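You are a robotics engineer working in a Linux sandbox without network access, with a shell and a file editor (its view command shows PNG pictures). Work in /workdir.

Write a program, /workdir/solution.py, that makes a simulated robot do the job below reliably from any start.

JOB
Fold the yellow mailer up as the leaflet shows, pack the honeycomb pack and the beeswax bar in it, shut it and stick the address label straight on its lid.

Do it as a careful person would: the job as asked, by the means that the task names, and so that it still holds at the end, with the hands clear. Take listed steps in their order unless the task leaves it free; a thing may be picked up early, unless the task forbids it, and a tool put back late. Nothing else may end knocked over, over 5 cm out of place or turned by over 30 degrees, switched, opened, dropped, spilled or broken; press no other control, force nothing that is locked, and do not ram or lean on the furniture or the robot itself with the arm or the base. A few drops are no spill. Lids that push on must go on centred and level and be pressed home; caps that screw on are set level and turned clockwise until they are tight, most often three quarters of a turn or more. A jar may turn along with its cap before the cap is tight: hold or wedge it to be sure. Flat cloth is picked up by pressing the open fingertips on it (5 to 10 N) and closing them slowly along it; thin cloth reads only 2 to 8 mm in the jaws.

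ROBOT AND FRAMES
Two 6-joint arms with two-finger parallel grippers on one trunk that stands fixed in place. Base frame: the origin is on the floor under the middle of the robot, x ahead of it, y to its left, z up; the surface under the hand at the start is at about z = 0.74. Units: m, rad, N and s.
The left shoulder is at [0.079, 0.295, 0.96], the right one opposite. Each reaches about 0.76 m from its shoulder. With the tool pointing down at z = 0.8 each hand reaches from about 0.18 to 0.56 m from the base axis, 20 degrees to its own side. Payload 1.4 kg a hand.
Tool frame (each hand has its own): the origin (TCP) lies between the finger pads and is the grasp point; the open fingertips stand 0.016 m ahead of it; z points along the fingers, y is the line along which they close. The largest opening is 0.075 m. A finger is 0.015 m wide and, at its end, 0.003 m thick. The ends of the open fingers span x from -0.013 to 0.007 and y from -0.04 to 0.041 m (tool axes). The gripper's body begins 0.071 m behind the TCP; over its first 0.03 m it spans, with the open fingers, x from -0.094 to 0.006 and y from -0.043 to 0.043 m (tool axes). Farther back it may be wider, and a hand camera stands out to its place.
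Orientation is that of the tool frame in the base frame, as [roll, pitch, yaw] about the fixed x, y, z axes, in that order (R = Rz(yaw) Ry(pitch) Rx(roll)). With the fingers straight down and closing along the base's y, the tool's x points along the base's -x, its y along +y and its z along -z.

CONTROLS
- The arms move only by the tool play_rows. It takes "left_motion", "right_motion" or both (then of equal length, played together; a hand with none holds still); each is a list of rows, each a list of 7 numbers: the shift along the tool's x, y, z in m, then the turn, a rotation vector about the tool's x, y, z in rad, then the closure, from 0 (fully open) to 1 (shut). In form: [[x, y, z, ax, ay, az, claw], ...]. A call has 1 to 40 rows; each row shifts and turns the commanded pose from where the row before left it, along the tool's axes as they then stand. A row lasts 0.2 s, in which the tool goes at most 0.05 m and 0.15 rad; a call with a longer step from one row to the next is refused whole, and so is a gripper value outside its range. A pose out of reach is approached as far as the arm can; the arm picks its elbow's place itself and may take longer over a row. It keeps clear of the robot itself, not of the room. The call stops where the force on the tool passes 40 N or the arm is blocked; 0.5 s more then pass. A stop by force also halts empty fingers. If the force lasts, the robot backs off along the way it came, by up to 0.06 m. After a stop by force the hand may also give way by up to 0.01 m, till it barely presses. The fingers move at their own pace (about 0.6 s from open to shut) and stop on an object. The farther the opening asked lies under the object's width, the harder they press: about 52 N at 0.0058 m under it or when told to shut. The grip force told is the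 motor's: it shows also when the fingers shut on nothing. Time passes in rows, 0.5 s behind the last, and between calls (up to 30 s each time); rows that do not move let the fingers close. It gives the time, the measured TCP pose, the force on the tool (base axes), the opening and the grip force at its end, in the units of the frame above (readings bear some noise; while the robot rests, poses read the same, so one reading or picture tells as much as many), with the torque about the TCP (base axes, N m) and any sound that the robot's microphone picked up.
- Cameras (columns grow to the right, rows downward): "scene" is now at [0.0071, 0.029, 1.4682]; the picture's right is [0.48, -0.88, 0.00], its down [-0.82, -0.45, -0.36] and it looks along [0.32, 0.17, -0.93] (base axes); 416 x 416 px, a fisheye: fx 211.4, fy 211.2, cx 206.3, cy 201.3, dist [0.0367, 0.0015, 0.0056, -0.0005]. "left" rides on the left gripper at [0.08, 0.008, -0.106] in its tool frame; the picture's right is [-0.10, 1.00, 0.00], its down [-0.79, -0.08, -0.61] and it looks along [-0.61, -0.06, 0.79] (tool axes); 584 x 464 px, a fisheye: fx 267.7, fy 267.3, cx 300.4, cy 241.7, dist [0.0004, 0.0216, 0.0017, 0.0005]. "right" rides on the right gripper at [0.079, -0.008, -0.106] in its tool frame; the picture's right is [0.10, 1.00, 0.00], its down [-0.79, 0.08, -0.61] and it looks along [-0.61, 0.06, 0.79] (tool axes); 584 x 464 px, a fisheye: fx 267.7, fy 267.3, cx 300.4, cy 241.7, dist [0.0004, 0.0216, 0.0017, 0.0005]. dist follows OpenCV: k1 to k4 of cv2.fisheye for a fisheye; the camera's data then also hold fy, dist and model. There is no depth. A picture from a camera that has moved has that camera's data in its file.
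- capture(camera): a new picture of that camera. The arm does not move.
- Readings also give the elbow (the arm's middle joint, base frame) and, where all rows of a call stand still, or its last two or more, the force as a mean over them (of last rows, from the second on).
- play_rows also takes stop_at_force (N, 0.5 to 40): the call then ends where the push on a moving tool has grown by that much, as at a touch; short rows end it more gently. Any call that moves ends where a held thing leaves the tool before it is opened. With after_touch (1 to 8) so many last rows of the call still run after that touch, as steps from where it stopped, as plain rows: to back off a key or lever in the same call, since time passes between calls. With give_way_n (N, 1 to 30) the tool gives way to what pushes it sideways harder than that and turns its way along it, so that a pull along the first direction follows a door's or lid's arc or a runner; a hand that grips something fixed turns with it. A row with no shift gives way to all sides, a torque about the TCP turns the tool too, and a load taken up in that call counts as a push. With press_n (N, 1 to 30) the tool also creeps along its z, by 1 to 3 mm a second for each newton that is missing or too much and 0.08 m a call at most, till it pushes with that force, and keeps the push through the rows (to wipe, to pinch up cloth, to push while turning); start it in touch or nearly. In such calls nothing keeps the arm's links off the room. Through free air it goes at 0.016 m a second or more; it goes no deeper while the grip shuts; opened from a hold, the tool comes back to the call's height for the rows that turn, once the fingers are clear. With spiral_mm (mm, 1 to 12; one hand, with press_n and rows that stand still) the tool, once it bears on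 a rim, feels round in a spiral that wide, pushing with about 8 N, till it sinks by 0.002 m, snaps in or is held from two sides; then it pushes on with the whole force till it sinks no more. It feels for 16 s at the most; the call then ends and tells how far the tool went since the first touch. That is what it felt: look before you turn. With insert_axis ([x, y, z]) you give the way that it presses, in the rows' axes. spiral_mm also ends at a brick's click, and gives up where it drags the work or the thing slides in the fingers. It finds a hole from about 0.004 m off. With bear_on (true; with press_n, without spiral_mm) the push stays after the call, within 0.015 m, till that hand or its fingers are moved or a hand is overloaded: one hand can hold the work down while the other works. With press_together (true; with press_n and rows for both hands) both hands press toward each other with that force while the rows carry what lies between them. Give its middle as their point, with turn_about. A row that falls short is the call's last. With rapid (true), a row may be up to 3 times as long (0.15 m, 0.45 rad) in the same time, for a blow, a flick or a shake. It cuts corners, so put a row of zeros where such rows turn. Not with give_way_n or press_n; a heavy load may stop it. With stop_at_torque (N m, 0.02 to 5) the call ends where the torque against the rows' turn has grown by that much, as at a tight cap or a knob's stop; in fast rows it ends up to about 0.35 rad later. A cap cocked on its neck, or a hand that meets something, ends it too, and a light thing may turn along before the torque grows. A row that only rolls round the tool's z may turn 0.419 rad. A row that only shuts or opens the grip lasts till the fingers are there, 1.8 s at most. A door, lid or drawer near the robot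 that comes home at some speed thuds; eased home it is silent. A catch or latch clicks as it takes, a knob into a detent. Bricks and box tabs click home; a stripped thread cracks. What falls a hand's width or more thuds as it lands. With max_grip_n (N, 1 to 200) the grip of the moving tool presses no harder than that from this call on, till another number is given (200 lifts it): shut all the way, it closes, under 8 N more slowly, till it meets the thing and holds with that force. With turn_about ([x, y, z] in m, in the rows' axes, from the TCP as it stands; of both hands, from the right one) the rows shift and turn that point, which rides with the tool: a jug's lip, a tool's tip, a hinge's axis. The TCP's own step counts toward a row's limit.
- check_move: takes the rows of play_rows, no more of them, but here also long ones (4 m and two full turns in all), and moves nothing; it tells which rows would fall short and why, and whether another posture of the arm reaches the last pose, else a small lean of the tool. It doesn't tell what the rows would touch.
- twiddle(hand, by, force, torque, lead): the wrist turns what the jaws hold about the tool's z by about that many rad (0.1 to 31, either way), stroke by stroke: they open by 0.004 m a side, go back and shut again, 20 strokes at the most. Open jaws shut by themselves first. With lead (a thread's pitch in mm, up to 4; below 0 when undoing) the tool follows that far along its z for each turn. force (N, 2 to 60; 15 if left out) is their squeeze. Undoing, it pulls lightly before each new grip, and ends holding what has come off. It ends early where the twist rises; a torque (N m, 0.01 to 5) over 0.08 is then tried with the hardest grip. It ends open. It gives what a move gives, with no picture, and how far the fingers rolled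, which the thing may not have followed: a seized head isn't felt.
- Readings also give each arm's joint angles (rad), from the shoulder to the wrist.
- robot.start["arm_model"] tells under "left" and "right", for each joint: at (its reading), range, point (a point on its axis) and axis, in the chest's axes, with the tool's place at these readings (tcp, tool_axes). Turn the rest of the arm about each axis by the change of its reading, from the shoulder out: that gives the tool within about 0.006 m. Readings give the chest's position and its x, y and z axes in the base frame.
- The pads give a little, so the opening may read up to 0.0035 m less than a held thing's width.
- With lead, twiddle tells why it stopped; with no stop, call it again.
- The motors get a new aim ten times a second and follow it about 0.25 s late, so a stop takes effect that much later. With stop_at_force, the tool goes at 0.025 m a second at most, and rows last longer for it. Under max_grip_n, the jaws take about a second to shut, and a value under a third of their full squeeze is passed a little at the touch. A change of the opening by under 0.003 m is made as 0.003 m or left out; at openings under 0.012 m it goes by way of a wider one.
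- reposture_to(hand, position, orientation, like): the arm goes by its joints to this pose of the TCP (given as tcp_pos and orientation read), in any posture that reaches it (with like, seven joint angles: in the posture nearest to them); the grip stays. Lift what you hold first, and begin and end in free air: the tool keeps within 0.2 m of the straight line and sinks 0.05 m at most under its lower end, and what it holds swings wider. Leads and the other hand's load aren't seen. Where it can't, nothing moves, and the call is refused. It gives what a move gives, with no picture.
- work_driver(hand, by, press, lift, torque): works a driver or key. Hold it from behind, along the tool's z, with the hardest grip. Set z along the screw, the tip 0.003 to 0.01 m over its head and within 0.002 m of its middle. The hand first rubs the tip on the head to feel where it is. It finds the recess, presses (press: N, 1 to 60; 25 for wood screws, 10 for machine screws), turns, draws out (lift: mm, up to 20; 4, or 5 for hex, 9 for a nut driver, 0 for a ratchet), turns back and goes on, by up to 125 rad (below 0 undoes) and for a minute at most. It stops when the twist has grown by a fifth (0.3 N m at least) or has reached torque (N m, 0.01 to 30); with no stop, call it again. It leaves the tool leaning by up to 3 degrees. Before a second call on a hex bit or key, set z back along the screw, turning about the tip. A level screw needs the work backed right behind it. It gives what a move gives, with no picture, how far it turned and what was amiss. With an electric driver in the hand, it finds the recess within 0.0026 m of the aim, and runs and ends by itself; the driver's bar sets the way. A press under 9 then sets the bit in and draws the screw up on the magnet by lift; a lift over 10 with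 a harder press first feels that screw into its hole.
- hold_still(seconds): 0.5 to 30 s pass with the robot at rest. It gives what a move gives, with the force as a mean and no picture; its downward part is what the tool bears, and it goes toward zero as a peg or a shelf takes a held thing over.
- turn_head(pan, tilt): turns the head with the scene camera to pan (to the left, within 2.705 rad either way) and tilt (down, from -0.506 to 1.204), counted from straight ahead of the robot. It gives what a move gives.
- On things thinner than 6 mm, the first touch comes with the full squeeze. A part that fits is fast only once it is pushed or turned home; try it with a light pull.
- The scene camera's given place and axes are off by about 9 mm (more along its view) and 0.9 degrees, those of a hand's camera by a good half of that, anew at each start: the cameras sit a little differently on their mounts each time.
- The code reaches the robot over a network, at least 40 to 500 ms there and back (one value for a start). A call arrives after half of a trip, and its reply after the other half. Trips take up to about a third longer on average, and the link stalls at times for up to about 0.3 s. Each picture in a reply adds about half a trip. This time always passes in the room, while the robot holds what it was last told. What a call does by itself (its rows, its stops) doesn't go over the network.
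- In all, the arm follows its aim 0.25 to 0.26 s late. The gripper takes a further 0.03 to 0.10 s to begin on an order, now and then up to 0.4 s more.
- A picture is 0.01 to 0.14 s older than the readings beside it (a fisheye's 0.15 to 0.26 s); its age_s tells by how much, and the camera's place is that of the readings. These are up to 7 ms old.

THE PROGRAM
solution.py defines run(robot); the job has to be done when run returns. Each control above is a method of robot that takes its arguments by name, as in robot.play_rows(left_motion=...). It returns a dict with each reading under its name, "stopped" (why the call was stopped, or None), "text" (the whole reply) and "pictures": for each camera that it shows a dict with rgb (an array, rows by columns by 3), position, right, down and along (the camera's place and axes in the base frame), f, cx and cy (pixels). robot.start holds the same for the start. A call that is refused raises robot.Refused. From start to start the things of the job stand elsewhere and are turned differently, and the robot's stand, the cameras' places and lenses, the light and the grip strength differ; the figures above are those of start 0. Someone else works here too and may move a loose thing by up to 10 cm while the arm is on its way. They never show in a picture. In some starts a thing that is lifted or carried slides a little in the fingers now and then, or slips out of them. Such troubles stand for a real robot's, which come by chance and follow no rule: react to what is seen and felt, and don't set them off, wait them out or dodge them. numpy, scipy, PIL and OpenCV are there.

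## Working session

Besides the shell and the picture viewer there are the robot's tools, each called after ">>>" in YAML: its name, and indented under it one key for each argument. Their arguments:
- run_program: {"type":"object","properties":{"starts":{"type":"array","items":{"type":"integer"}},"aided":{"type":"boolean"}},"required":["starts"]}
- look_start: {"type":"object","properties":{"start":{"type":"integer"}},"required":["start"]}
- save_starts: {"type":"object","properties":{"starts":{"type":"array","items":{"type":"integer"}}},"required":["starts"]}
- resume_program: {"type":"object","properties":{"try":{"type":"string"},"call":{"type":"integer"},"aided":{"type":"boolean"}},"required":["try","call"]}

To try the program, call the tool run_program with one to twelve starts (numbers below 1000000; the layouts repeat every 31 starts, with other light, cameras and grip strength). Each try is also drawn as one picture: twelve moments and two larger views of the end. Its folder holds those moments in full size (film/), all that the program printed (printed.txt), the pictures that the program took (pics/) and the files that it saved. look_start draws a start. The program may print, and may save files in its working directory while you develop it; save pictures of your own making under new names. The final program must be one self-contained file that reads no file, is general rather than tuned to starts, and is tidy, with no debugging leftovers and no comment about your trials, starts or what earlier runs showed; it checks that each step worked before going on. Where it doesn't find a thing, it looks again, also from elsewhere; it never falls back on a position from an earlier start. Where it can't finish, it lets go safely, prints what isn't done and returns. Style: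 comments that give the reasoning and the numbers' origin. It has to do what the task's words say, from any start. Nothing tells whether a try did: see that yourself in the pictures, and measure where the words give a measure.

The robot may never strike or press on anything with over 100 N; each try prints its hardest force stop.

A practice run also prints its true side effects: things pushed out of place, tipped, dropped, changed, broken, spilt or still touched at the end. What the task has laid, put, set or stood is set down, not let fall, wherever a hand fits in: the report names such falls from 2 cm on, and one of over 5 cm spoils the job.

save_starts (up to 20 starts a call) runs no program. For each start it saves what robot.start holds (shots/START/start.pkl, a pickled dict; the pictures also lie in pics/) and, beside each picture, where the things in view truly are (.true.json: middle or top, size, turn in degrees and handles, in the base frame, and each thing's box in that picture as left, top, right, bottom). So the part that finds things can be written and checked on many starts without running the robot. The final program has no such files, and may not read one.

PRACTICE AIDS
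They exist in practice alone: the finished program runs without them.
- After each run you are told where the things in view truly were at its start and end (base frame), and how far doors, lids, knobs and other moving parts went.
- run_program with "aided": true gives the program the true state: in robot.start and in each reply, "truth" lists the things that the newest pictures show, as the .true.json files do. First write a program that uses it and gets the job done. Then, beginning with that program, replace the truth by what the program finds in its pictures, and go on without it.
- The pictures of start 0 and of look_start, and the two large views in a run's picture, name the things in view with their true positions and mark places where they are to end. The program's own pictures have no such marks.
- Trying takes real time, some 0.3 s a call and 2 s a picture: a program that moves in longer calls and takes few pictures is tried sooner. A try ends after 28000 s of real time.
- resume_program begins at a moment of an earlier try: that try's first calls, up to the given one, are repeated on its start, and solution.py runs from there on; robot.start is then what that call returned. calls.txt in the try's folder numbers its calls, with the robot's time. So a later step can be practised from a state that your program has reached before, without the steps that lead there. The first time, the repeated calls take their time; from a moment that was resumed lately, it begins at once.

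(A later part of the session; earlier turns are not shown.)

```bash
cd /workdir/dev; sed -n 1,380p p_ops.py
```

```text
OTHER = {"left": "right", "right": "left"}
SETTLE = 7.0
SLIDING = 0.5
X, Y = np.array([1.0, 0, 0]), np.array([0, 1.0, 0])
PLATFORM = skin(block((0.1, 0.14), (-0.4, 0.4), (0.85, 0.9)), 0.015)


def gap(points, tree):
    return min(tree.query(points, distance_upper_bound=0.04)[0].min(), 0.04)


class Room:
    """How much room a hand has, as a part of what it needs: 25 mm to the robot, 10 mm to card and things, 15 mm over the table."""

    def __init__(self, arm, hard, soft):
        self.arm = arm
        self.hard, self.soft = cKDTree(np.vstack([PLATFORM] + hard)), cKDTree(np.vstack([PLATFORM] + soft))

    def at(self, q, claw, tips=True):
        points = self.arm.shape(q, claw)
        low = points[:, 2] if tips else points[np.linalg.norm(points - self.arm.aim_at(q, claw).p, axis=1) > 0.06, 2]
        return min(gap(points, self.hard) / 0.025, gap(points, self.soft) / 0.01, (low.min() - TABLE) / 0.015)

    def best(self, choices, aims=lambda choice: choice):
        """The first of the choices whose aims are all in reach and have room, else the one that has most."""
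        best = (-5, None)
        for choice in choices:
            room = 1.0
            for aim in aims(choice):
                q = self.arm.posture(aim)
                room = min(room, -9 if q is None else self.at(q, aim.claw, False))
                if room <= best[0]:
                    break
            if room > best[0]:
                best = (room, choice)
            if room >= 1:
                break
        self.left = best[0]
        if best[0] < 0.8: print("tight", self.arm.name, Dev.job.tag, round(best[0], 2))
        return best[1]


class Unfinished(Exception):
    pass


# Of each thing: its size in mm, the height it lies at, its kind of colour, and the side of the table where the search begins.
THINGS = {"feeder": ((120, 112, 76), TABLE, "dark", -0.3), "label": ((50, 80, 0.2), TABLE + 0.0755, "white", -0.3),
          "pack": ((84, 57, 27), TABLE, "pale", 0.3), "bar": ((75, 32, 20), TABLE, "yellow", 0.3)}
GOODS = ("bar", "pack")


def apart(a, b, symmetry=360):
    """How far two poses lie apart, in m and degrees."""
    return np.hypot(a.x - b.x, a.y - b.y), abs((a.yaw - b.yaw + symmetry / 2) % symmetry - symmetry / 2)


class Job:
    def __init__(self, robot):
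        self.rig = Rig(robot)
        self.arms = self.rig.arms
        self.eyes = Eyes(self.rig)
        self.box = Box(0.45, 0, 0)
        self.tag = ""
        self.table = None
        self.things = {}

    def stow(self, *hands):
        """Take the hands out of the scene camera's view of the table."""
        for hand in hands or HANDS:
            self.lift_off(hand)
            self.travel(hand, Aim([0.22, -SIGN[hand] * 0.52, 0.97], rz(-SIGN[hand] * 40) @ DOWN, 1))

    def views(self):
        """Pictures to search in: as the robot stands, then with the hands out of the way, then with the head turned."""
        yield self.eyes.view()
        self.stow()
        yield self.eyes.view()
        for pan, tilt in ((0.5, 1.1), (-0.5, 1.1), (0, 0.9)):
            self.rig.robot.turn_head(pan=pan, tilt=tilt)
            self.rig.wait(0.5)
            view = self.eyes.view()
            self.rig.robot.turn_head(pan=0, tilt=1.2)
            yield view

    def find_blank(self):
        for view in self.views():
            box, found = view.refine(view.match(self.box, "yellow", 0.35, range(0, 360, 6))[0], "yellow", radii=(8, 5, 3, 2))
            if found > 0.4:
                self.box = box
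                return view
        raise Unfinished("the mailer was not found")

    def look(self):
        """Find the mailer anew: where it was, or else nearby, since it may have been moved."""
        loose = {name: 8 for name, angle in self.box.angles.items() if angle}
        for view in self.views():
            box, found = view.refine(self.box, "yellow", loose)
            other, better = view.refine(view.match(self.box, "yellow", 0.13, range(-35, 36, 5))[0], "yellow", loose)
            if better > 1.2 * found:
                box, found = other, better
            self.seen(view, box, found)
            if found > 0.25:
                self.view, self.box = view, self.box.at(box.x, box.y, box.yaw)
                return box
        raise Unfinished("the mailer was lost from sight")

    def spot(self, view, name, reach):
        """A thing's place in one picture, or None."""
        size, base, kind, side = THINGS[name]
        known = [] if name == "label" else [self.box] + [thing for other, thing in self.things.items() if other not in (name, "table")]
        thing, _ = view.match(self.things.get(name, Thing(0.45, side, 0, size, base)), kind, reach, range(0, 180, 10), known)
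        # the silhouette changes with the place, so it is drawn anew where the thing was found
        thing, score = view.match(thing, kind, 0.04, range(-8, 9, 4), known)
        thing, found = view.refine(thing, kind, radii=(5, 3, 2) if view.source[0] == "scene" else (12, 7, 4, 2))
        self.spotted(view, name, thing, score, found)
        return thing if score > 0.42 and found > 0.4 else None

    def find(self, name, view=None):
        for view in itertools.chain([view] if view else [], self.views()):
            thing = self.spot(view, name, 0.4)
            if thing:
                self.things[name] = thing
                return thing
        raise Unfinished(f"the {name} was not found")

    def survey(self):
        view = self.find_blank()
        self.things = {}
        for name in THINGS:
            self.find(name, view)
        self.things["table"] = self.table = Table(view, [self.box, *self.things.values()])

    def viewpoints(self, hand, count):
        """Postures of many kinds from which a hand's camera sees the blank in the half of its picture that the fingers leave free."""
        arm, room, middle, chosen = self.arms[hand], self.room(hand), self.box.p(*PIVOT), []
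        out = np.degrees(np.arctan2(*(middle - arm.point[0])[1::-1]))
        for turn, lean, pitch, back in qmc.Halton(4, seed=len(self.eyes.sights)).random(300):
            R = rz(out + 160 * turn - 80) @ tool(Y, -X, 70 * lean - 35, 45 * pitch)
            aim = Aim(middle - R @ (unit([-0.35, 0, 1]) * (0.22 + 0.11 * back) + [0.08, 0, -0.122]), R, 1)
            q = arm.posture(aim)
            if q is not None and aim.p[2] > TABLE + 0.07 and room.at(q, 1) >= 1:
                chosen.append((q, aim))
                if len(chosen) == count:
                    break
        while chosen:
            chosen.sort(key=lambda choice: np.abs(choice[0] - arm.q_goal).max())
            yield chosen.pop(0)[1]

    def calibrate(self, count):
        """The readings are some degrees off. The blank's known outline, seen from many postures, tells by how much."""
        eyes, todo = self.eyes, list(HANDS)
        self.stow()
        view = self.find_blank()
        eyes.blanks.append(self.box)
        eyes.sight(view)
        for _ in range(5):
            hand, before, first = todo[0], self.box, len(eyes.sights)
            for aim in self.viewpoints(hand, count):
                self.travel(hand, aim, rest=1)
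                eyes.sight(eyes.view(hand))
            self.stow(hand)
            view = self.find_blank()
            if np.all(np.less(apart(before, self.box), (0.004, 1))) and len(eyes.sights) >= first + count // 2:
                todo.pop(0)
            else:
                del eyes.sights[first:]
                eyes.blanks.append(self.box)
            eyes.sight(view)
            if not todo:
                eyes.calibrate()
                for arm in self.arms.values():
                    arm.aim = arm.aim_at(arm.q_goal, arm.aim.claw)
                self.box = eyes.blanks[-1]
                return
        raise Unfinished("the hands' cameras did not see the blank well")

    def make_room(self):
        """Choose where to work, and take goods that lie there or in the blank's way to the side."""
        fixed, loose, table = [self.things["feeder"], self.things["label"]], [self.things[name] for name in GOODS], self.table
        flat = table.station(FLAT_WORK, fixed, loose, (0.4, 0), (0.03, 0.08))
        self.stations = [flat, table.station(ROLL_WORK, fixed, [], (flat.x, flat.y), (0.03, 0.05)), table.station(LID_WORK, fixed, [], (0.39, 0.07), (0.02, 0.02))]
        self.route = Route(table, fixed, loose, flat)
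        print("stations", [(round(b.x, 3), round(b.y, 3)) for b in self.stations])

    def clear_way(self):
        """Goods that lie where the blank or the hands have to go are set down farther out."""
        used = [body for box in self.route.poses(self.box) for body in box.bodies()]
        used += [placed(work, box) for work, box in zip((FLAT_WORK[len(BLANK):], ROLL_WORK, LID_WORK), self.stations)]
        used, shoulder = distance(fill(used)), self.arms["left"].point[0, :2]
        for name in sorted(GOODS, key=lambda name: -self.things[name].y):
            thing = self.things[name]
            if look_up(used, thing.points()).min() < 0.012:
                others = self.table.clearance([other for key, other in self.things.items() if key not in (name, "table")])
                room = np.minimum.reduce([used - 0.07, others - 0.08, self.table.inside - 0.065, np.zeros_like(used)])
                reach = np.maximum(np.abs(np.linalg.norm(RASTER - shoulder, axis=2) - 0.35) - 0.06, 0) + np.maximum(0.29 - RASTER[..., 0], 0)
                cost = 20 * (reach - room) + np.linalg.norm(RASTER - [thing.x, thing.y], axis=2)
                self.shift(name, thing.at(*RASTER.reshape(-1, 2)[cost.argmin()], 0), 0.015)

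    def bring(self):
        """Slide the blank to its station, stroke by stroke."""
        for _ in range(14):
            if np.all(np.less(apart(self.box, self.stations[0]), (0.007, 2))):
                return
            self.clear_way()
            poses = self.route.poses(self.box)
            # the rest of the way in equal strokes of up to 60 degrees or 18 cm
            strokes = int(np.ceil((len(poses) - 1) / 6))
            self.drag(poses[:int(np.ceil((len(poses) - 1) / strokes)) + 1])
            self.look()
        raise Unfinished("the blank could not be slid into place")

    def room(self, hand, folds=(None,), beside=None, but=()):
        """The room left by the card in some states (but for the panels worked on) and by the other hand at some aims."""
        other = self.arms[OTHER[hand]]
        beside = [other.aim] if beside is None else beside
        return Room(self.arms[hand], [other.sweep(beside)] if beside else [],
                    [fold if isinstance(fold, np.ndarray) else self.box.standing(fold, but) for fold in folds] + [thing.points() for name, thing in self.things.items() if name not in but])

    def travel(self, hand, goal, rest=0):
        """Go through free air. Lines between postures stay in reach; detours lead over the top or round by the shoulder."""
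        arm, room = self.arms[hand], self.room(hand)
        start = arm.aim
        near = lambda aim, q=arm.q_home: arm.solve(aim.tip(), aim.R, q)[0]
        first, last = arm.q_goal, near(goal)
        ends = min(1, room.at(first, start.claw) * 0.9, room.at(last, goal.claw) * 0.9)
        lifts = [(0, 0, 0), (0, 0, 0.06), (0, 0, 0.13), (-0.05, -SIGN[hand] * 0.06, 0.08), (0, -SIGN[hand] * 0.12, 0.1), (0, 0, 0.22)]
        outs, ins = [near(start.but(np.array(d)), first) for d in lifts], [near(goal.but(np.array(d)), last) for d in lifts]
        middles = [[], [near(self.ready(hand))], [near(self.ready(hand).but(UP * 0.1))]]
        routes = [[first, a] + m + [b, last] for a in outs for b in ins for m in middles]
        known = {}

        def leg(a, b):
            if (id(a), id(b)) not in known:
                n = int(np.abs(b - a).max() / 0.05) + 2
                known[id(a), id(b)] = min(room.at(q, start.claw if a is first else goal.claw) for q in np.linspace(a, b, n))
            return known[id(a), id(b)]

        best = (-np.inf, None)
        for route in sorted(routes, key=lambda r: np.linalg.norm(np.diff(r, axis=0), axis=1).sum()):
            least = np.inf
            for a, b in zip(route, route[1:]):
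                least = min(least, leg(a, b))
                if least <= best[0]:
                    break
            else:
                best = (least, route)
                if least >= ends:
                    break
        if best[0] < ends: print("tight travel", hand, self.tag, round(best[0], 2), round(ends, 2))
        path = []
        for a, b in zip(best[1], best[1][1:]):
            p, q = arm.aim_at(a, 0), arm.aim_at(b, 0)
            n = int(np.ceil(max(np.linalg.norm(q.p - p.p) / 0.04, np.linalg.norm(rotvec(p.R.T @ q.R)) / 0.125, np.abs(b - a).max() / 0.15) - 0.02))
            path += [arm.aim_at(q, start.claw if a is first else goal.claw) for q in np.linspace(a, b, n + 1)[1:]]
        self.rig.go(hand, *path, goal, step=0.049, turn=0.148, rest=rest)

    def ready(self, hand):
        return Aim([0.33, -SIGN[hand] * 0.33, TABLE + 0.16], DOWN, 0)

    def lift_off(self, hand):
        aim = self.arms[hand].aim
        if aim.push.any():
            aim = aim.but(push=np.zeros(3))
            self.rig.go(hand, aim, aim.but(-aim.R[:, 2] * 0.01 + UP * 0.015))

    def park(self, *hands):
        for hand in hands or HANDS:
            self.lift_off(hand)
            self.travel(hand, self.ready(hand).but(claw=self.arms[hand].aim.claw))

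    def against(self, hand, *path, **options):
        """Push along the table while the hand that holds the card pushes back as hard, so that the card stays put."""
        other = self.arms[OTHER[hand]].aim
        back = [other.but(push=np.r_[-aim.push[:2], other.push[2]]) for aim in path]
        self.rig.move({hand: path, OTHER[hand]: back}, **options)

    def hold(self, hand, spots, work, folds):
        aim = self.over_spot(hand, spots, work, folds)
        if aim is not self.arms[hand].aim:
            self.rig.go(hand, aim, aim.but(push=-UP * 18), step=0.008, rest=1)
            self.show("hold", hand)

    def over_spot(self, hand, spots, work, folds, height=0.02):
        """Get ready to pin the card to the table at one of some spots, leaning so as to leave room for the other hand's
        aims (work) and for the card on its way (folds)."""
        arm, room = self.arms[hand], self.room(hand, [None] + folds, work)
        poses = [(np.degrees(np.arccos(-aim.R[2, 2])) + 8 * i, aim) for aims in self.pressing([self.box.p(*spot, CARD) for spot in spots]) for i, aim in enumerate(aims)]
        pressing = arm.aim.push[2] < 0
        aim = room.best([arm.aim] * int(pressing) + [aim for _, aim in sorted(poses, key=lambda pose: pose[0])], lambda aim: [aim, aim.but(UP * height)])
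        if aim is arm.aim:
            return aim
        if pressing:
            self.rig.go(hand, arm.aim.but(push=np.zeros(3)), arm.aim.but(UP * 0.02, push=np.zeros(3)))
        print("hold", round(room.left, 2), self.box.local(aim.p), aim.R[:, 2], aim.R[:, 0])
        self.travel(hand, aim.but(UP * height))
        return aim

    def swing(self, hand, name, hinge, camera, least, marks):
        """Aims for the outer finger of the half open hand along an arc about a crease that lies on the table."""
        hinge, out, camera = self.box.p(*hinge, CARD / 2), self.box.R @ [*PANELS[name][2], 0], self.box.R @ camera

        def arc(angle, radius, push=0.0, lean=10, opening=30, drive=0.0, tilt=None):
            R = tool(-out, camera, lean, pitch if tilt is None else tilt)
            c, s = np.cos(np.radians(angle)), np.sin(np.radians(angle))
            along, normal = out * c + UP * s, out * s - UP * c
            return Aim(hinge + (along * radius + normal * CARD / 2) / 1000, R, claw(opening), fingertip(R, out, opening), -along * push - normal * drive)

        pitch = self.room(hand, beside=[], but=[name]).best(range(least, 51, 3), lambda t: [arc(*mark, tilt=t) for mark in marks])
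        print("pitch", name, pitch)
        return arc

    def crack(self, hand, name, hinge, length, top, push):
        """A flat panel leaves no gap for a finger. Its edge is lifted by friction, which sets the crease by a few degrees."""
        arc = self.swing(hand, name, hinge, -Y, 0, [(0, length + 9), (top, length)])
        arm, start = self.arms[hand], arc(0, length + 6)
        self.travel(hand, start.but(UP * 0.025))
        for _ in range(3):
            self.rig.go(hand, start.but(UP * 0.02), start.but(UP * 0.012), start.but(UP * 0.003), start.but(-UP * 0.002), step=0.006, rest=1)
            self.show("touch", hand)
            level = UP * (arm.where()[2] - start.p[2])
            self.against(hand, *[arc(0, length - 1, push).but(level - UP * deep / 1000) for deep in (2.2, 2.0, 1.7, 1.4, 1.1)])
            self.show("pushed", hand)
            self.against(hand, arc(0, length - 1, push).but(level),
                         *[arc(a, length - 1, push).but(level + UP * (0.001 + a / 12000)) for a in np.linspace(5, top, 7)])
            self.show("cracked", hand)
            slipped = (arm.where() - arm.aim.p) @ unit(arm.aim.push) > 0.0085
            self.against(hand, arc(top, length + 7).but(level), arc(top / 2, length + 9).but(level))
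            self.show("let", hand)
            if not slipped:
                break
        return level

    def over_fold(self, hand, name, arc, near, angle, drive):
        """Card keeps 0.6 of a fold that is held for some seconds, so a right angle takes a fold of about 155 degrees."""
        self.box.angles[name] = angle
        path = [arc(a, near, 0, np.clip(20 - (a - 60) / 5, 10, 20), 30, drive) for a in np.linspace(60, angle, 9)]
        self.against(hand, arc(48, near - 1, 1, 20, 30, drive), *path[:4], step=0.012)
        self.show("half", hand)
        self.against(hand, *path[4:], step=0.012)
        self.show("folded", hand)
        self.rig.wait(SETTLE)
        self.box.angles[name] = 0.6 * angle
        self.against(hand, *[arc(a, near + 2) for a in np.linspace(angle - 10, 0.6 * angle - 20, 5)], step=0.02)
        self.show("free", hand)
        self.rig.go(hand, self.arms[hand].aim.but(UP * 0.03))

    def back_ear(self, side):
        s, name, length, near, angle = SIGN[side], side + " back ear", 53.8, 42, 157
        hinge, marks = (s * 94.7, 82), [(0, length + 7, 0, 20), (45, near, 0, 20), (90, near), (130, near), (angle, near)]
        arc = self.swing(side, name, hinge, -Y, 10, marks)
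        self.hold(OTHER[side], [(-s * 55, 25), (-s * 70, 30)], [arc(*mark) for mark in marks], [{name: a} for a in np.linspace(0, angle, 16)])
        level = self.crack(side, name, hinge, length, 42, 7) + UP * 0.002
        self.rig.go(side, arc(0, length + 5, 0, 20).but(level), step=0.008, rest=1)
        self.against(side, *[arc(a, length - 4 - a / 4, 3.5, 20).but(level) for a in range(0, 37, 6)], step=0.01)
        self.show("raised", side)
        self.over_fold(side, name, arc, near, angle, 0)

    def crack_side(self, side):
        self.crack(side, side + " inner", (SIGN[side] * 157, -7), 61, 52, 8)
        self.rig.go(side, self.arms[side].aim.but(UP * 0.02))

    def on_ear(self, side, back, pitch, opening):
        """The hand astride a back ear that is folded in, with the back wall at some angle."""
        name = side + " back ear"
        p = self.box.on(name, (SIGN[side] * 130.7, 93, 0), {"back": back, name: 90})[0]
        return Aim(p, self.box.R @ tool(X, -Y, 0, pitch), claw(opening))

    def least_pitch(self, side):
        return self.room(side, beside=[], but=[side + " back ear"]).best(range(0, 31, 3), lambda t: [self.on_ear(side, 0, t, 30)])

    def pinch(self, hand, aim, depth=0.03, shut=None):
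        self.travel(hand, aim.but(-aim.R[:, 2] * depth))
        self.rig.go(hand, aim, step=0.015)
        self.rig.go(hand, shut or aim.but(claw=1), rest=1)
        self.show("pinched", hand)

    def let_go(self, hand, depth=0.045):
```

```bash
cd /workdir/dev; sed -n 381,740p p_ops.py
```

```text
        aim = self.arms[hand].aim.but(claw=claw(25), push=np.zeros(3))
        self.rig.go(hand, aim, rest=2)
        self.show("let go", hand)
        self.rig.go(hand, aim.but(-aim.R[:, 2] * depth), step=0.02)

    def crack_front(self):
        """The front wall's crease is too stiff for a lift by friction. So the left hand pins the wall to the table,
        and the right hand swings all the rest of the blank up by an ear."""
        box, angle = self.box, 42
        ear = self.on_ear("right", 0, self.least_pitch("right"), 30)
        hinge, Q = box.p(0, -59, CARD / 2), lambda a: rot(box.R @ X * np.radians(a))
        tipped = lambda a: ear.but(claw=1).turned(hinge, Q(a))
        floor = (FACES["floor"] @ box.R.T / 1000 + box.p(0, 0, 0) - hinge) @ Q(angle + 5).T + hinge
        self.park("right")
        self.hold("left", [(-15, -81)], [tipped(a) for a in (0, angle / 2, angle)], [floor])
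        self.pinch("right", ear)
        pin = self.arms["left"].aim
        self.rig.go("right", *[tipped(a) for a in np.linspace(0, angle, 13)], step=0.012, rest=12)
        self.show("tipped", "left", "right")
        self.rig.go("right", *[tipped(a) for a in np.linspace(angle, 20, 4)], step=0.02)
        self.rig.go("left", pin.but(push=np.zeros(3)), pin.but(UP * 0.035, push=np.zeros(3)))
        self.rig.go("right", *[tipped(a) for a in np.linspace(20, 0, 4)], step=0.015)
        self.show("laid", "right")
        box.angles["front"] = 16
        self.let_go("right")

    def front(self):
        near, angle = 45.5, 152
        marks = [(0, 64, 0, 25, 50), (0, near, 0, 25, 50), (45, near, 0, 20), (90, near), (130, near), (angle, near)]
        arc = self.swing("left", "front", (-62, -59), -X, 18, marks)
        self.park("left")
        self.hold("right", [(40, 22), (60, 22)], [arc(*mark) for mark in marks], [{"front": a} for a in np.linspace(0, angle, 16)])
        before = arc(*marks[0]).but(UP * 0.004)
        self.travel("left", before.but(UP * 0.025))
        self.rig.go("left", before, step=0.01)
        self.against("left", arc(0, near + 2, 1, 25, 50).but(UP * 0.004), step=0.008)
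        self.show("under", "left")
        self.against("left", *[arc(a, near, 3, 25 - a / 8, 50 - a / 2, min(a / 5, 3)).but(UP * 0.003) for a in range(0, 37, 6)], step=0.01)
        self.show("raised", "left")
        self.over_fold("left", "front", arc, near, angle, 4)

    def front_ear(self, side):
        """The ear stands in the air, so the hand pinches it and turns it with the wrist. The wall is held a little short
        of upright, which keeps the ear's lower edge off the floor."""
        box, s, name, last = self.box, SIGN[side], side + " front ear", 156

        def aim(angle, opening=0):
            p, R = box.on(name, (s * 130.7, -96, 0), {"front": 87, name: angle})
            x, z = R[:, 0] * -s, R[:, 1]
            return Aim(p, np.c_[x, cross(z, x), z], claw(opening))

        # the wrist's range may not reach back to the ear's angle; the closing jaws then turn the ear the first bit
        astride = lambda angle: aim(angle, 45).but(p=aim(-3).p)
        first = self.room(side, beside=[], but=[name, "front"]).best(range(-3, 40, 3), lambda a: [astride(a)])
        self.hold(OTHER[side], [(-s * 40, 22), (-s * 60, 22)], [astride(first)] + [aim(a, 15) for a in np.linspace(30, last, 13)], [{name: a} for a in (45, 90)])
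        self.pinch(side, astride(first), shut=aim(first))
        for angles in ((first, 60), (60, 120), (120, last)):
            self.rig.go(side, *[aim(a) for a in np.linspace(*angles, 5)], step=0.01, turn=0.14)
            self.show("ear", side)
        self.rig.wait(SETTLE)
        self.rig.go(side, *[aim(a) for a in np.linspace(last, 90, 6)], step=0.015, turn=0.14)
        box.angles[name] = 90
        self.let_go(side, 0.03)

    def raise_back(self):
        box = self.box
        least = max(self.least_pitch(side) for side in HANDS)
        steps = int(np.ceil(90 / (52 - least)))
        turn, side = 90 / steps, HANDS[steps % 2]
        first = max(least, 47 - turn)
        self.park()
        for back in np.arange(steps) * turn:
            self.pinch(side, self.on_ear(side, back, first, 30))
            if back:
                self.let_go(OTHER[side])
                self.park(OTHER[side])
            self.rig.go(side, *[self.on_ear(side, back + b, first + b, 0).but(push=-UP * 5) for b in np.linspace(0, turn, 9)], step=0.012)
            box.angles["back"] = back + turn
            self.show("up", side)
            side = OTHER[side]
        self.bear_down("right")

    def bear_down(self, hand):
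        """A hand that pinches a side of the box presses it down, and twists so as to press the far side down too."""
        aim = self.arms[hand].aim
        self.rig.go(hand, aim.but(R=rot(self.box.R @ Y * -SIGN[hand] * 0.06) @ aim.R, push=-UP * 10), rest=1)
        self.show("bear", hand)

    def astride(self, side, x, z, lean, opening):
        s = SIGN[side]
        R = self.box.R @ tool(-s * X, -Y, lean, 30)
        return Aim(self.box.p(s * x, -14, z), R, claw(opening), fingertip(R, self.box.R @ (-s * X), opening))

    def roll(self, side):
        box, s, arm = self.box, SIGN[side], self.arms[side]
        aim = lambda *at: self.astride(side, *at)
        self.travel(side, aim(232, 34, 35, 0))
        path = [(213, 7, 35, 0), (206, 22, 35, 0), (194, 35, 35, 0), (178, 47, 35, 0), (150, 68, 38, 0), (120, 82, 40, 15), (98, 84, 40, 35),
                (78, 78, 40, 50), (64, 62, 40, 52), (60, 48, 30, 46), (59, 34, 15, 42), (61, 24, 0, 39), (73, 15, 0, 27)]
        self.rig.go(side, aim(227, 7, 35, 0), step=0.012)
        self.show("beside", side)
        for part in (path[:4], path[4:8], path[8:]):
            self.rig.go(side, *[aim(*at) for at in part], step=0.008)
            self.show(str(part[-1][:2]), side)
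        for z in (10, 8, 8):
            self.rig.go(side, aim(76, z + 1, 0, 26), aim(94.5, z, 0, 0), step=0.004, rest=3, max_grip_n=200)
            self.show("shut", side)
            if arm.width < 0.0105:
                break
        self.rig.go(side, aim(94.5, z, 0, 0), rest=2, max_grip_n=7)
        self.show("eased", side)
        self.rig.go(side, aim(94.5, 4, 0, 0).but(push=arm.aim.R[:, 2] * 18), step=0.004, rest=2)
        self.show("wiped", side)
        self.rig.go(side, aim(94.5, 6, 0, 0))
        self.rig.go(side, aim(82, 7, 0, 25), rest=2, max_grip_n=200)
        self.show("open", side)
        self.rig.go(side, aim(82, 75, 0, 25), rest=1)
        self.rig.go(side, aim(92, 72, 0, 0), rest=1)
        self.rig.go(side, aim(92, 61, 0, 0), aim(92, 61, 0, 0).but(push=-UP * 15), step=0.005, rest=2)
        self.show("pressed", side)
        self.rig.go(side, aim(92, 61, 0, 0), aim(92, 75, 0, 0))
        self.show("off", side)
        box.angles.update({f"{side} {name}": 90 for name in ("outer", "top", "inner")})

    def pinch_wall(self, side):
        self.pinch(side, Aim(self.box.p(SIGN[side] * 94.5, -14, 34), self.box.R @ tool(X, -Y, 0, 30), claw(35)), 0.045)

    def carry(self, hand, x, y, yaw):
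        """Slide the box by the hand that pinches it."""
        old, new, aim = self.box, Box(x, y, yaw, self.box.angles), self.arms[hand].aim
        self.rig.go(hand, aim.but(p=new.p(*old.local(aim.p)), R=new.R @ old.R.T @ aim.R), step=0.012, turn=0.05, rest=1)
        self.box = new
        self.show("carried", hand)

    def grips(self, thing, opening):
        """Ways to hold a thing across its width, by pitch and by the side the camera is on."""
        return {(pitch, way): Aim(thing.p(0, 0, 7), rz(thing.yaw) @ tool(Y, way * X, 0, pitch), claw(opening), TIP + [0.006, 0, 0])
                for pitch in range(0, 41, 8) for way in (1, -1)}

    def pressing(self, points):
        """Ways to press on some points with the shut fingertips, upright hands first."""
        poses = []
        for yaw in range(-120, 121, 20):
            for pitch in (0, 15, 30, 42):
                for lean in (0, -15, 15, -30, 30, -42, 42):
                    R = tool(rz(yaw) @ Y, rz(yaw) @ -X, lean, pitch)
                    if R[2, 2] < -0.63:
                        poses.append([Aim(p, R, 1, TIP + [0.006, -0.003 * np.sign(R[2, 1]), 0]) for p in points])
        return sorted(poses, key=lambda aims: round(aims[0].R[2, 2], 3))

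    def nudge(self, name):
        """Draw a thing that no grip reaches toward the middle of the left arm's range, with a fingertip on its top."""
        thing, shoulder = self.things[name], self.arms["left"].point[0]
        top = thing.p(0, 0, thing.size[2])
        free = self.table.clearance([self.box] + [other for key, other in self.things.items() if key not in (name, "table")])
        ends = [top + rz(turn) @ X * far for turn in range(0, 360, 15) for far in (0.05, 0.08, 0.11)]
        end = min(ends, key=lambda p: abs(np.linalg.norm((p - shoulder)[:2]) - 0.37) + 0.1 * np.linalg.norm(p - top)
                  + 5 * max(0.05 - look_up(np.minimum(free, self.table.inside), np.linspace(top, p, 8)[3:]).min(), 0))
        aims = self.room("left", but=[name]).best(self.pressing([top + UP * 0.025, top, end, end + UP * 0.025]))
        if aims is None:
            raise Unfinished(f"the {name} lies out of reach")
        push = 6 * (SLIDING * unit(end - top) - UP)
        self.travel("left", aims[0])
        self.rig.go("left", aims[1], aims[1].but(push=-UP * 6), aims[1].but(push=push), aims[2].but(push=push), aims[2].but(push=-UP * 6), *aims[2:], step=0.012)
        self.things[name] = thing.at(*end[:2], thing.yaw)
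        self.show("nudged", "left")

    def take(self, name, goal, over):
        """Grip a thing so that it can be put at the goal. Gives the aim for that, or None."""
        arm, thing = self.arms["left"], self.things[name]
        takes, puts = self.grips(thing, 75), self.grips(goal, thing.size[1] + 10)
        room = self.room("left", but=[name])
        choice = room.best(((a, b) for a in takes for b in puts if a[0] == b[0]),
                           lambda c: [takes[c[0]], puts[c[1]], takes[c[0]].but(UP * 0.045), puts[c[1]].but(UP * over)])
        if room.left < 0.3:
            self.nudge(name)
            return None
        print("grip", choice)
        # a last look from just above, since the thing may have been moved meanwhile
        self.travel("left", takes[choice[0]].but(UP * 0.045), rest=1)
        seen = self.spot(self.eyes.view("left"), name, 0.04)
        if seen is None or np.any(np.greater(apart(seen, thing, 180), (0.02, 15))):
            return None
        seen.yaw = thing.yaw + (seen.yaw - thing.yaw + 90) % 180 - 90
        take = self.grips(seen, 75)[choice[0]]
        self.rig.go("left", take.but(UP * 0.04), take, step=0.012, rest=1)
        self.rig.go("left", take.but(claw=1), rest=5, max_grip_n=25)
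        self.show("taken", "left")
        if abs(arm.width * 1000 - thing.size[1] + 2) > 5:
            self.rig.go("left", take, take, take, take.but(UP * 0.045), step=0.015, max_grip_n=200)
            return None
        del self.things[name]
        arm.load = (seen.points() - take.tip()) @ take.R + TIP
        return puts[choice[1]]

    def shift(self, name, goal, over):
        """Set a thing down at a goal, coming from a height over it."""
        arm = self.arms["left"]
        holds = lambda: arm.width * 1000 > goal.size[1] - 7
        for _ in range(6):
            put = self.take(name, goal, over)
            if put:
                self.rig.go("left", arm.aim.but(UP * 0.015), step=0.012)
                if holds():
                    self.travel("left", put.but(UP * over, claw=1))
                    self.show("over", "left")
                if holds():
                    self.rig.go("left", put.but(UP * 0.012, claw=1), step=0.015)
                    self.rig.go("left", put.but(claw=1), step=0.005, rest=1)
                    self.show("down", "left")
                arm.load = Arm.load
                if holds():
                    self.things[name] = goal
                    self.rig.go("left", put, rest=2, max_grip_n=200)
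                    self.rig.go("left", put.but(UP * max(over, 0.04)), step=0.015)
                    return
                self.rig.go("left", arm.aim.but(UP * 0.04), max_grip_n=200)
            self.stow("left")
            self.find(name)
        raise Unfinished(f"the {name} could not be moved")

    def pack(self):
        for name, x in (("bar", 42), ("pack", -30)):
            spot = self.box.p(x, 4, CARD)
            self.shift(name, Thing(*spot[:2], self.box.yaw + 90, self.things[name].size, spot[2]), 0.072)

    def on_lid(self, side, x, y, z, opening):
        """The hand comes from its own side, with the blades' sloping edges about upright, astride the plane of the upright lid."""
        return Aim(self.box.p(SIGN[side] * x, y, z), self.box.R @ tool(Y, SIGN[side] * X, 0, 50), claw(opening), TIP - [0.006, 0, 0])

    def wing(self, side):
        """The front finger goes round the wing's crease; the other then lies behind the lid, and the jaws finish the fold."""
        box, s, holder = self.box, SIGN[side], OTHER[side]

        def aim(angle, force=0.0, reach=35):
            c, n = np.cos(np.radians(angle)), np.sin(np.radians(angle))
            y = 59 - reach * n - CARD / 2
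            opening = min(55, 59 + CARD / 2 - y + (167 - angle) / 3.5)
            return self.on_lid(side, 87 + reach * c, y + opening / 2, 136, opening).but(push=box.R @ [-s * n, -c, 0] * force)

        def both(*path):
            grip = self.arms[holder].aim
            back = [grip.but(push=-aim.push, twist=cross(aim.push, aim.p - grip.p)) for aim in path]
            self.rig.move({side: path, holder: back}, step=0.008)
            self.show("wing", side, holder)

        self.pinch(holder, self.on_lid(holder, 55, 59, 160, 40), 0.075)
        self.travel(side, aim(-16, 0, 75))
        self.rig.go(side, aim(-35, 0, 43), step=0.015)
        both(aim(-12, 1.5), aim(8, 3), aim(35, 3))
        both(aim(65, 3), aim(95, 3))
        both(aim(120, 3), aim(140, 3))
        both(aim(155, 2), aim(167, 0, 34))
        self.rig.wait(4)
        self.show("held", side)
        both(aim(150, 0, 31), aim(125, 0, 30), aim(100, 0, 30))
        both(aim(60, 0, 33), aim(30, 0, 60))
        box.angles[side + " wing"] = 96
        self.let_go(holder, 0.075)

    def tuck(self):
        box = self.box
        R = box.R @ tool(-X, -Y, 30, 10)
        rim = Aim(box.p(94.5, -25, 61), R, 1, TIP + [0.006, -0.003 * np.sign(R[2, 1]), 0])
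        self.travel("right", rim.but(UP * 0.015))
        self.rig.go("right", rim, rim.but(push=-UP * 10), step=0.006, rest=1)
        self.show("hold", "right")
        grip = self.on_lid("left", 45, 59, 205, 40)
        turned = lambda angle: grip.but(claw=1).turned(box.p(0, 59, 174), rot(box.R @ X * np.radians(angle)))
        last = self.room("left", but=["tuck"]).best(range(86, 59, -2), lambda a: [turned(a)])
        print("tuck to", last)
        self.pinch("left", grip, 0.04)
        self.rig.go("left", *[turned(a) for a in np.linspace(0, last, 10)], step=0.012)
        self.show("tuck", "left")
        self.rig.wait(4)
        box.angles["tuck"] = 0.63 * (last - 13)
        self.rig.go("left", *[turned(a) for a in np.linspace(last, box.angles["tuck"], 5)], step=0.015)
        self.let_go("left", 0.04)

    def close(self):
        box, lean = self.box, 12

        def cup(lid, tuck, reach, spare=0.0, moment=180.0, off=0.0):
            p, _ = box.on("tuck", (-25, 231.7 + reach, -CARD / 2 - off), {"lid": lid, "tuck": tuck})
            R = box.R @ tool(Y, -X, lean, 15)
            depth = reach * np.sin(np.radians(tuck))
            opening = (depth + CARD / 2 * (1 - np.cos(np.radians(tuck))) + spare) / np.cos(np.radians(lid - lean))
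            return Aim(p, R, claw(opening), fingertip(R, box.R @ -Y, opening), -UP * moment / 40)

        def press(lid, reach, force=0.0, off=0.0):
            R = box.R @ tool(Y, -X, 3, 15)
            p, _ = box.on("lid", (-25, 117 + reach, -CARD / 2 - off), {"lid": lid})
            return Aim(p, R, claw(72), fingertip(R, box.R @ Y, 72), -UP * force)

        self.travel("left", cup(0, 40, 43, 20, 0, 14))
        bias = np.zeros(3)

        def steer(*path):
            nonlocal bias
            self.rig.go("left", *[aim.but(bias) for aim in path], step=0.008)
            self.show(f"cup {bias * 1000 @ box.R} {box.local(path[-1].p)}", "left")
            bias = np.clip(bias + 0.7 * (path[-1].p - self.arms["left"].where()), -0.025, 0.025) * [1, 1, 0] * (Dev.calls > Dev.first + 5)

        for path in ([(0, 40, 43, 20, 0), (13, 47, 43, 18, 70), (17, 55, 43, 15, 150)], [(20, 65, 42, 12), (24, 80, 41, 9)], [(28, 92, 40, 5)], [(32, 100, 39, 0)], [(37, 105, 38, -2)],
                     [(43, 108, 37, -3)], [(49, 110, 36, -3)], [(55, 111, 35, -3)], [(60, 112, 34, -3)], [(65, 112, 33, -3)], [(70, 112, 32, -3)]):
            steer(*[cup(*at) for at in path])
            if Dev.true and Dev.true.angles["tuck"] < path[-1][1] - 30: return
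        bias *= 0.5
        steer(press(71, 62, 2))
        steer(press(80, 64, 3))
        self.rig.go("left", press(90, 66, 6), step=0.005, rest=3)
        self.show("home", "left")
        self.rig.go("left", press(90, 66), press(90, 66, 0, 35), step=0.01, rest=3)
        box.angles.update(lid=90, tuck=90)
        self.show("shut", "left")
        self.park()
        self.show("parked")

    def drag(self, poses, force=8.0):
        """Slide the blank through some poses. One hand's fingertips cannot turn it, so both hands press, far apart."""
        spots = self.box.spots()
        tracks = np.array([placed(spots, box) for box in poses])
        free = self.table.clearance([self.things["feeder"], self.things["label"]])
        spare = np.minimum(look_up(self.table.inside, tracks).min(0) - 0.02, look_up(free, tracks).min(0) - 0.09)
        cost = {}
        for hand, arm in self.arms.items():
            reach = np.linalg.norm((tracks - arm.point[0])[..., :2], axis=2)
            cost[hand] = np.maximum(reach.max(0) - 0.46, 0) ** 2 * 8 - 10 * np.minimum.reduce([spare, reach.min(0) - 0.27, tracks[..., 0].min(0) - 0.28, spare * 0])
        between = (tracks[:, :, None, 1] - tracks[:, None, :, 1]).min(0)
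        score = np.minimum(between, 0.22) - 0.1 * between - cost["left"][:, None] - cost["right"]
        chosen = dict(zip(HANDS, np.unravel_index(np.argmax(score), score.shape)))
        paths = {}
        for hand in HANDS:
            make = lambda pitch: [Aim(p, tool(SIGN[hand] * Y, -X, 15, pitch), 1, TIP + [0.006, -0.003 * SIGN[hand], 0]) for p in tracks[:, chosen[hand]]]
            paths[hand] = self.room(hand, beside=[]).best(make(pitch) for pitch in range(0, 51, 3))
        # the hand that is in the other's way goes first
        for hand in sorted(HANDS, key=lambda hand: np.linalg.norm(self.arms[hand].aim.p - paths[OTHER[hand]][0].p)):
            self.travel(hand, paths[hand][0].but(UP * 0.02))
        self.look()
        if np.any(np.greater(apart(self.box, poses[0]), (0.008, 3))):
            return
        self.rig.move({h: [p[0], p[0].but(push=-UP * force)] for h, p in paths.items()}, step=0.01)
        self.show("press", *HANDS)
        # the table's friction is fed forward, or the soft arms would trail by a centimetre or two
        pull = lambda a, b: b.but(push=(-UP + SLIDING * (b.p - a.p) / max(np.linalg.norm(b.p - a.p), 0.001)) * force)
        self.rig.move({h: [pull(a, b) for a, b in zip(p, p[1:])] for h, p in paths.items()}, step=0.012, rest=1)
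        self.box = poses[-1]
        self.show("dragged", *HANDS)
        for _ in range(2):
            self.rig.move({h: [arm.aim.but((paths[h][-1].p - arm.where()) * [1, 1, 0])] for h, arm in self.arms.items()}, step=0.008, rest=1)
            self.show("steered", *HANDS)
        self.rig.move({h: [p[-1].but(push=-UP * force), p[-1], p[-1].but(UP * 0.03)] for h, p in paths.items()})
```

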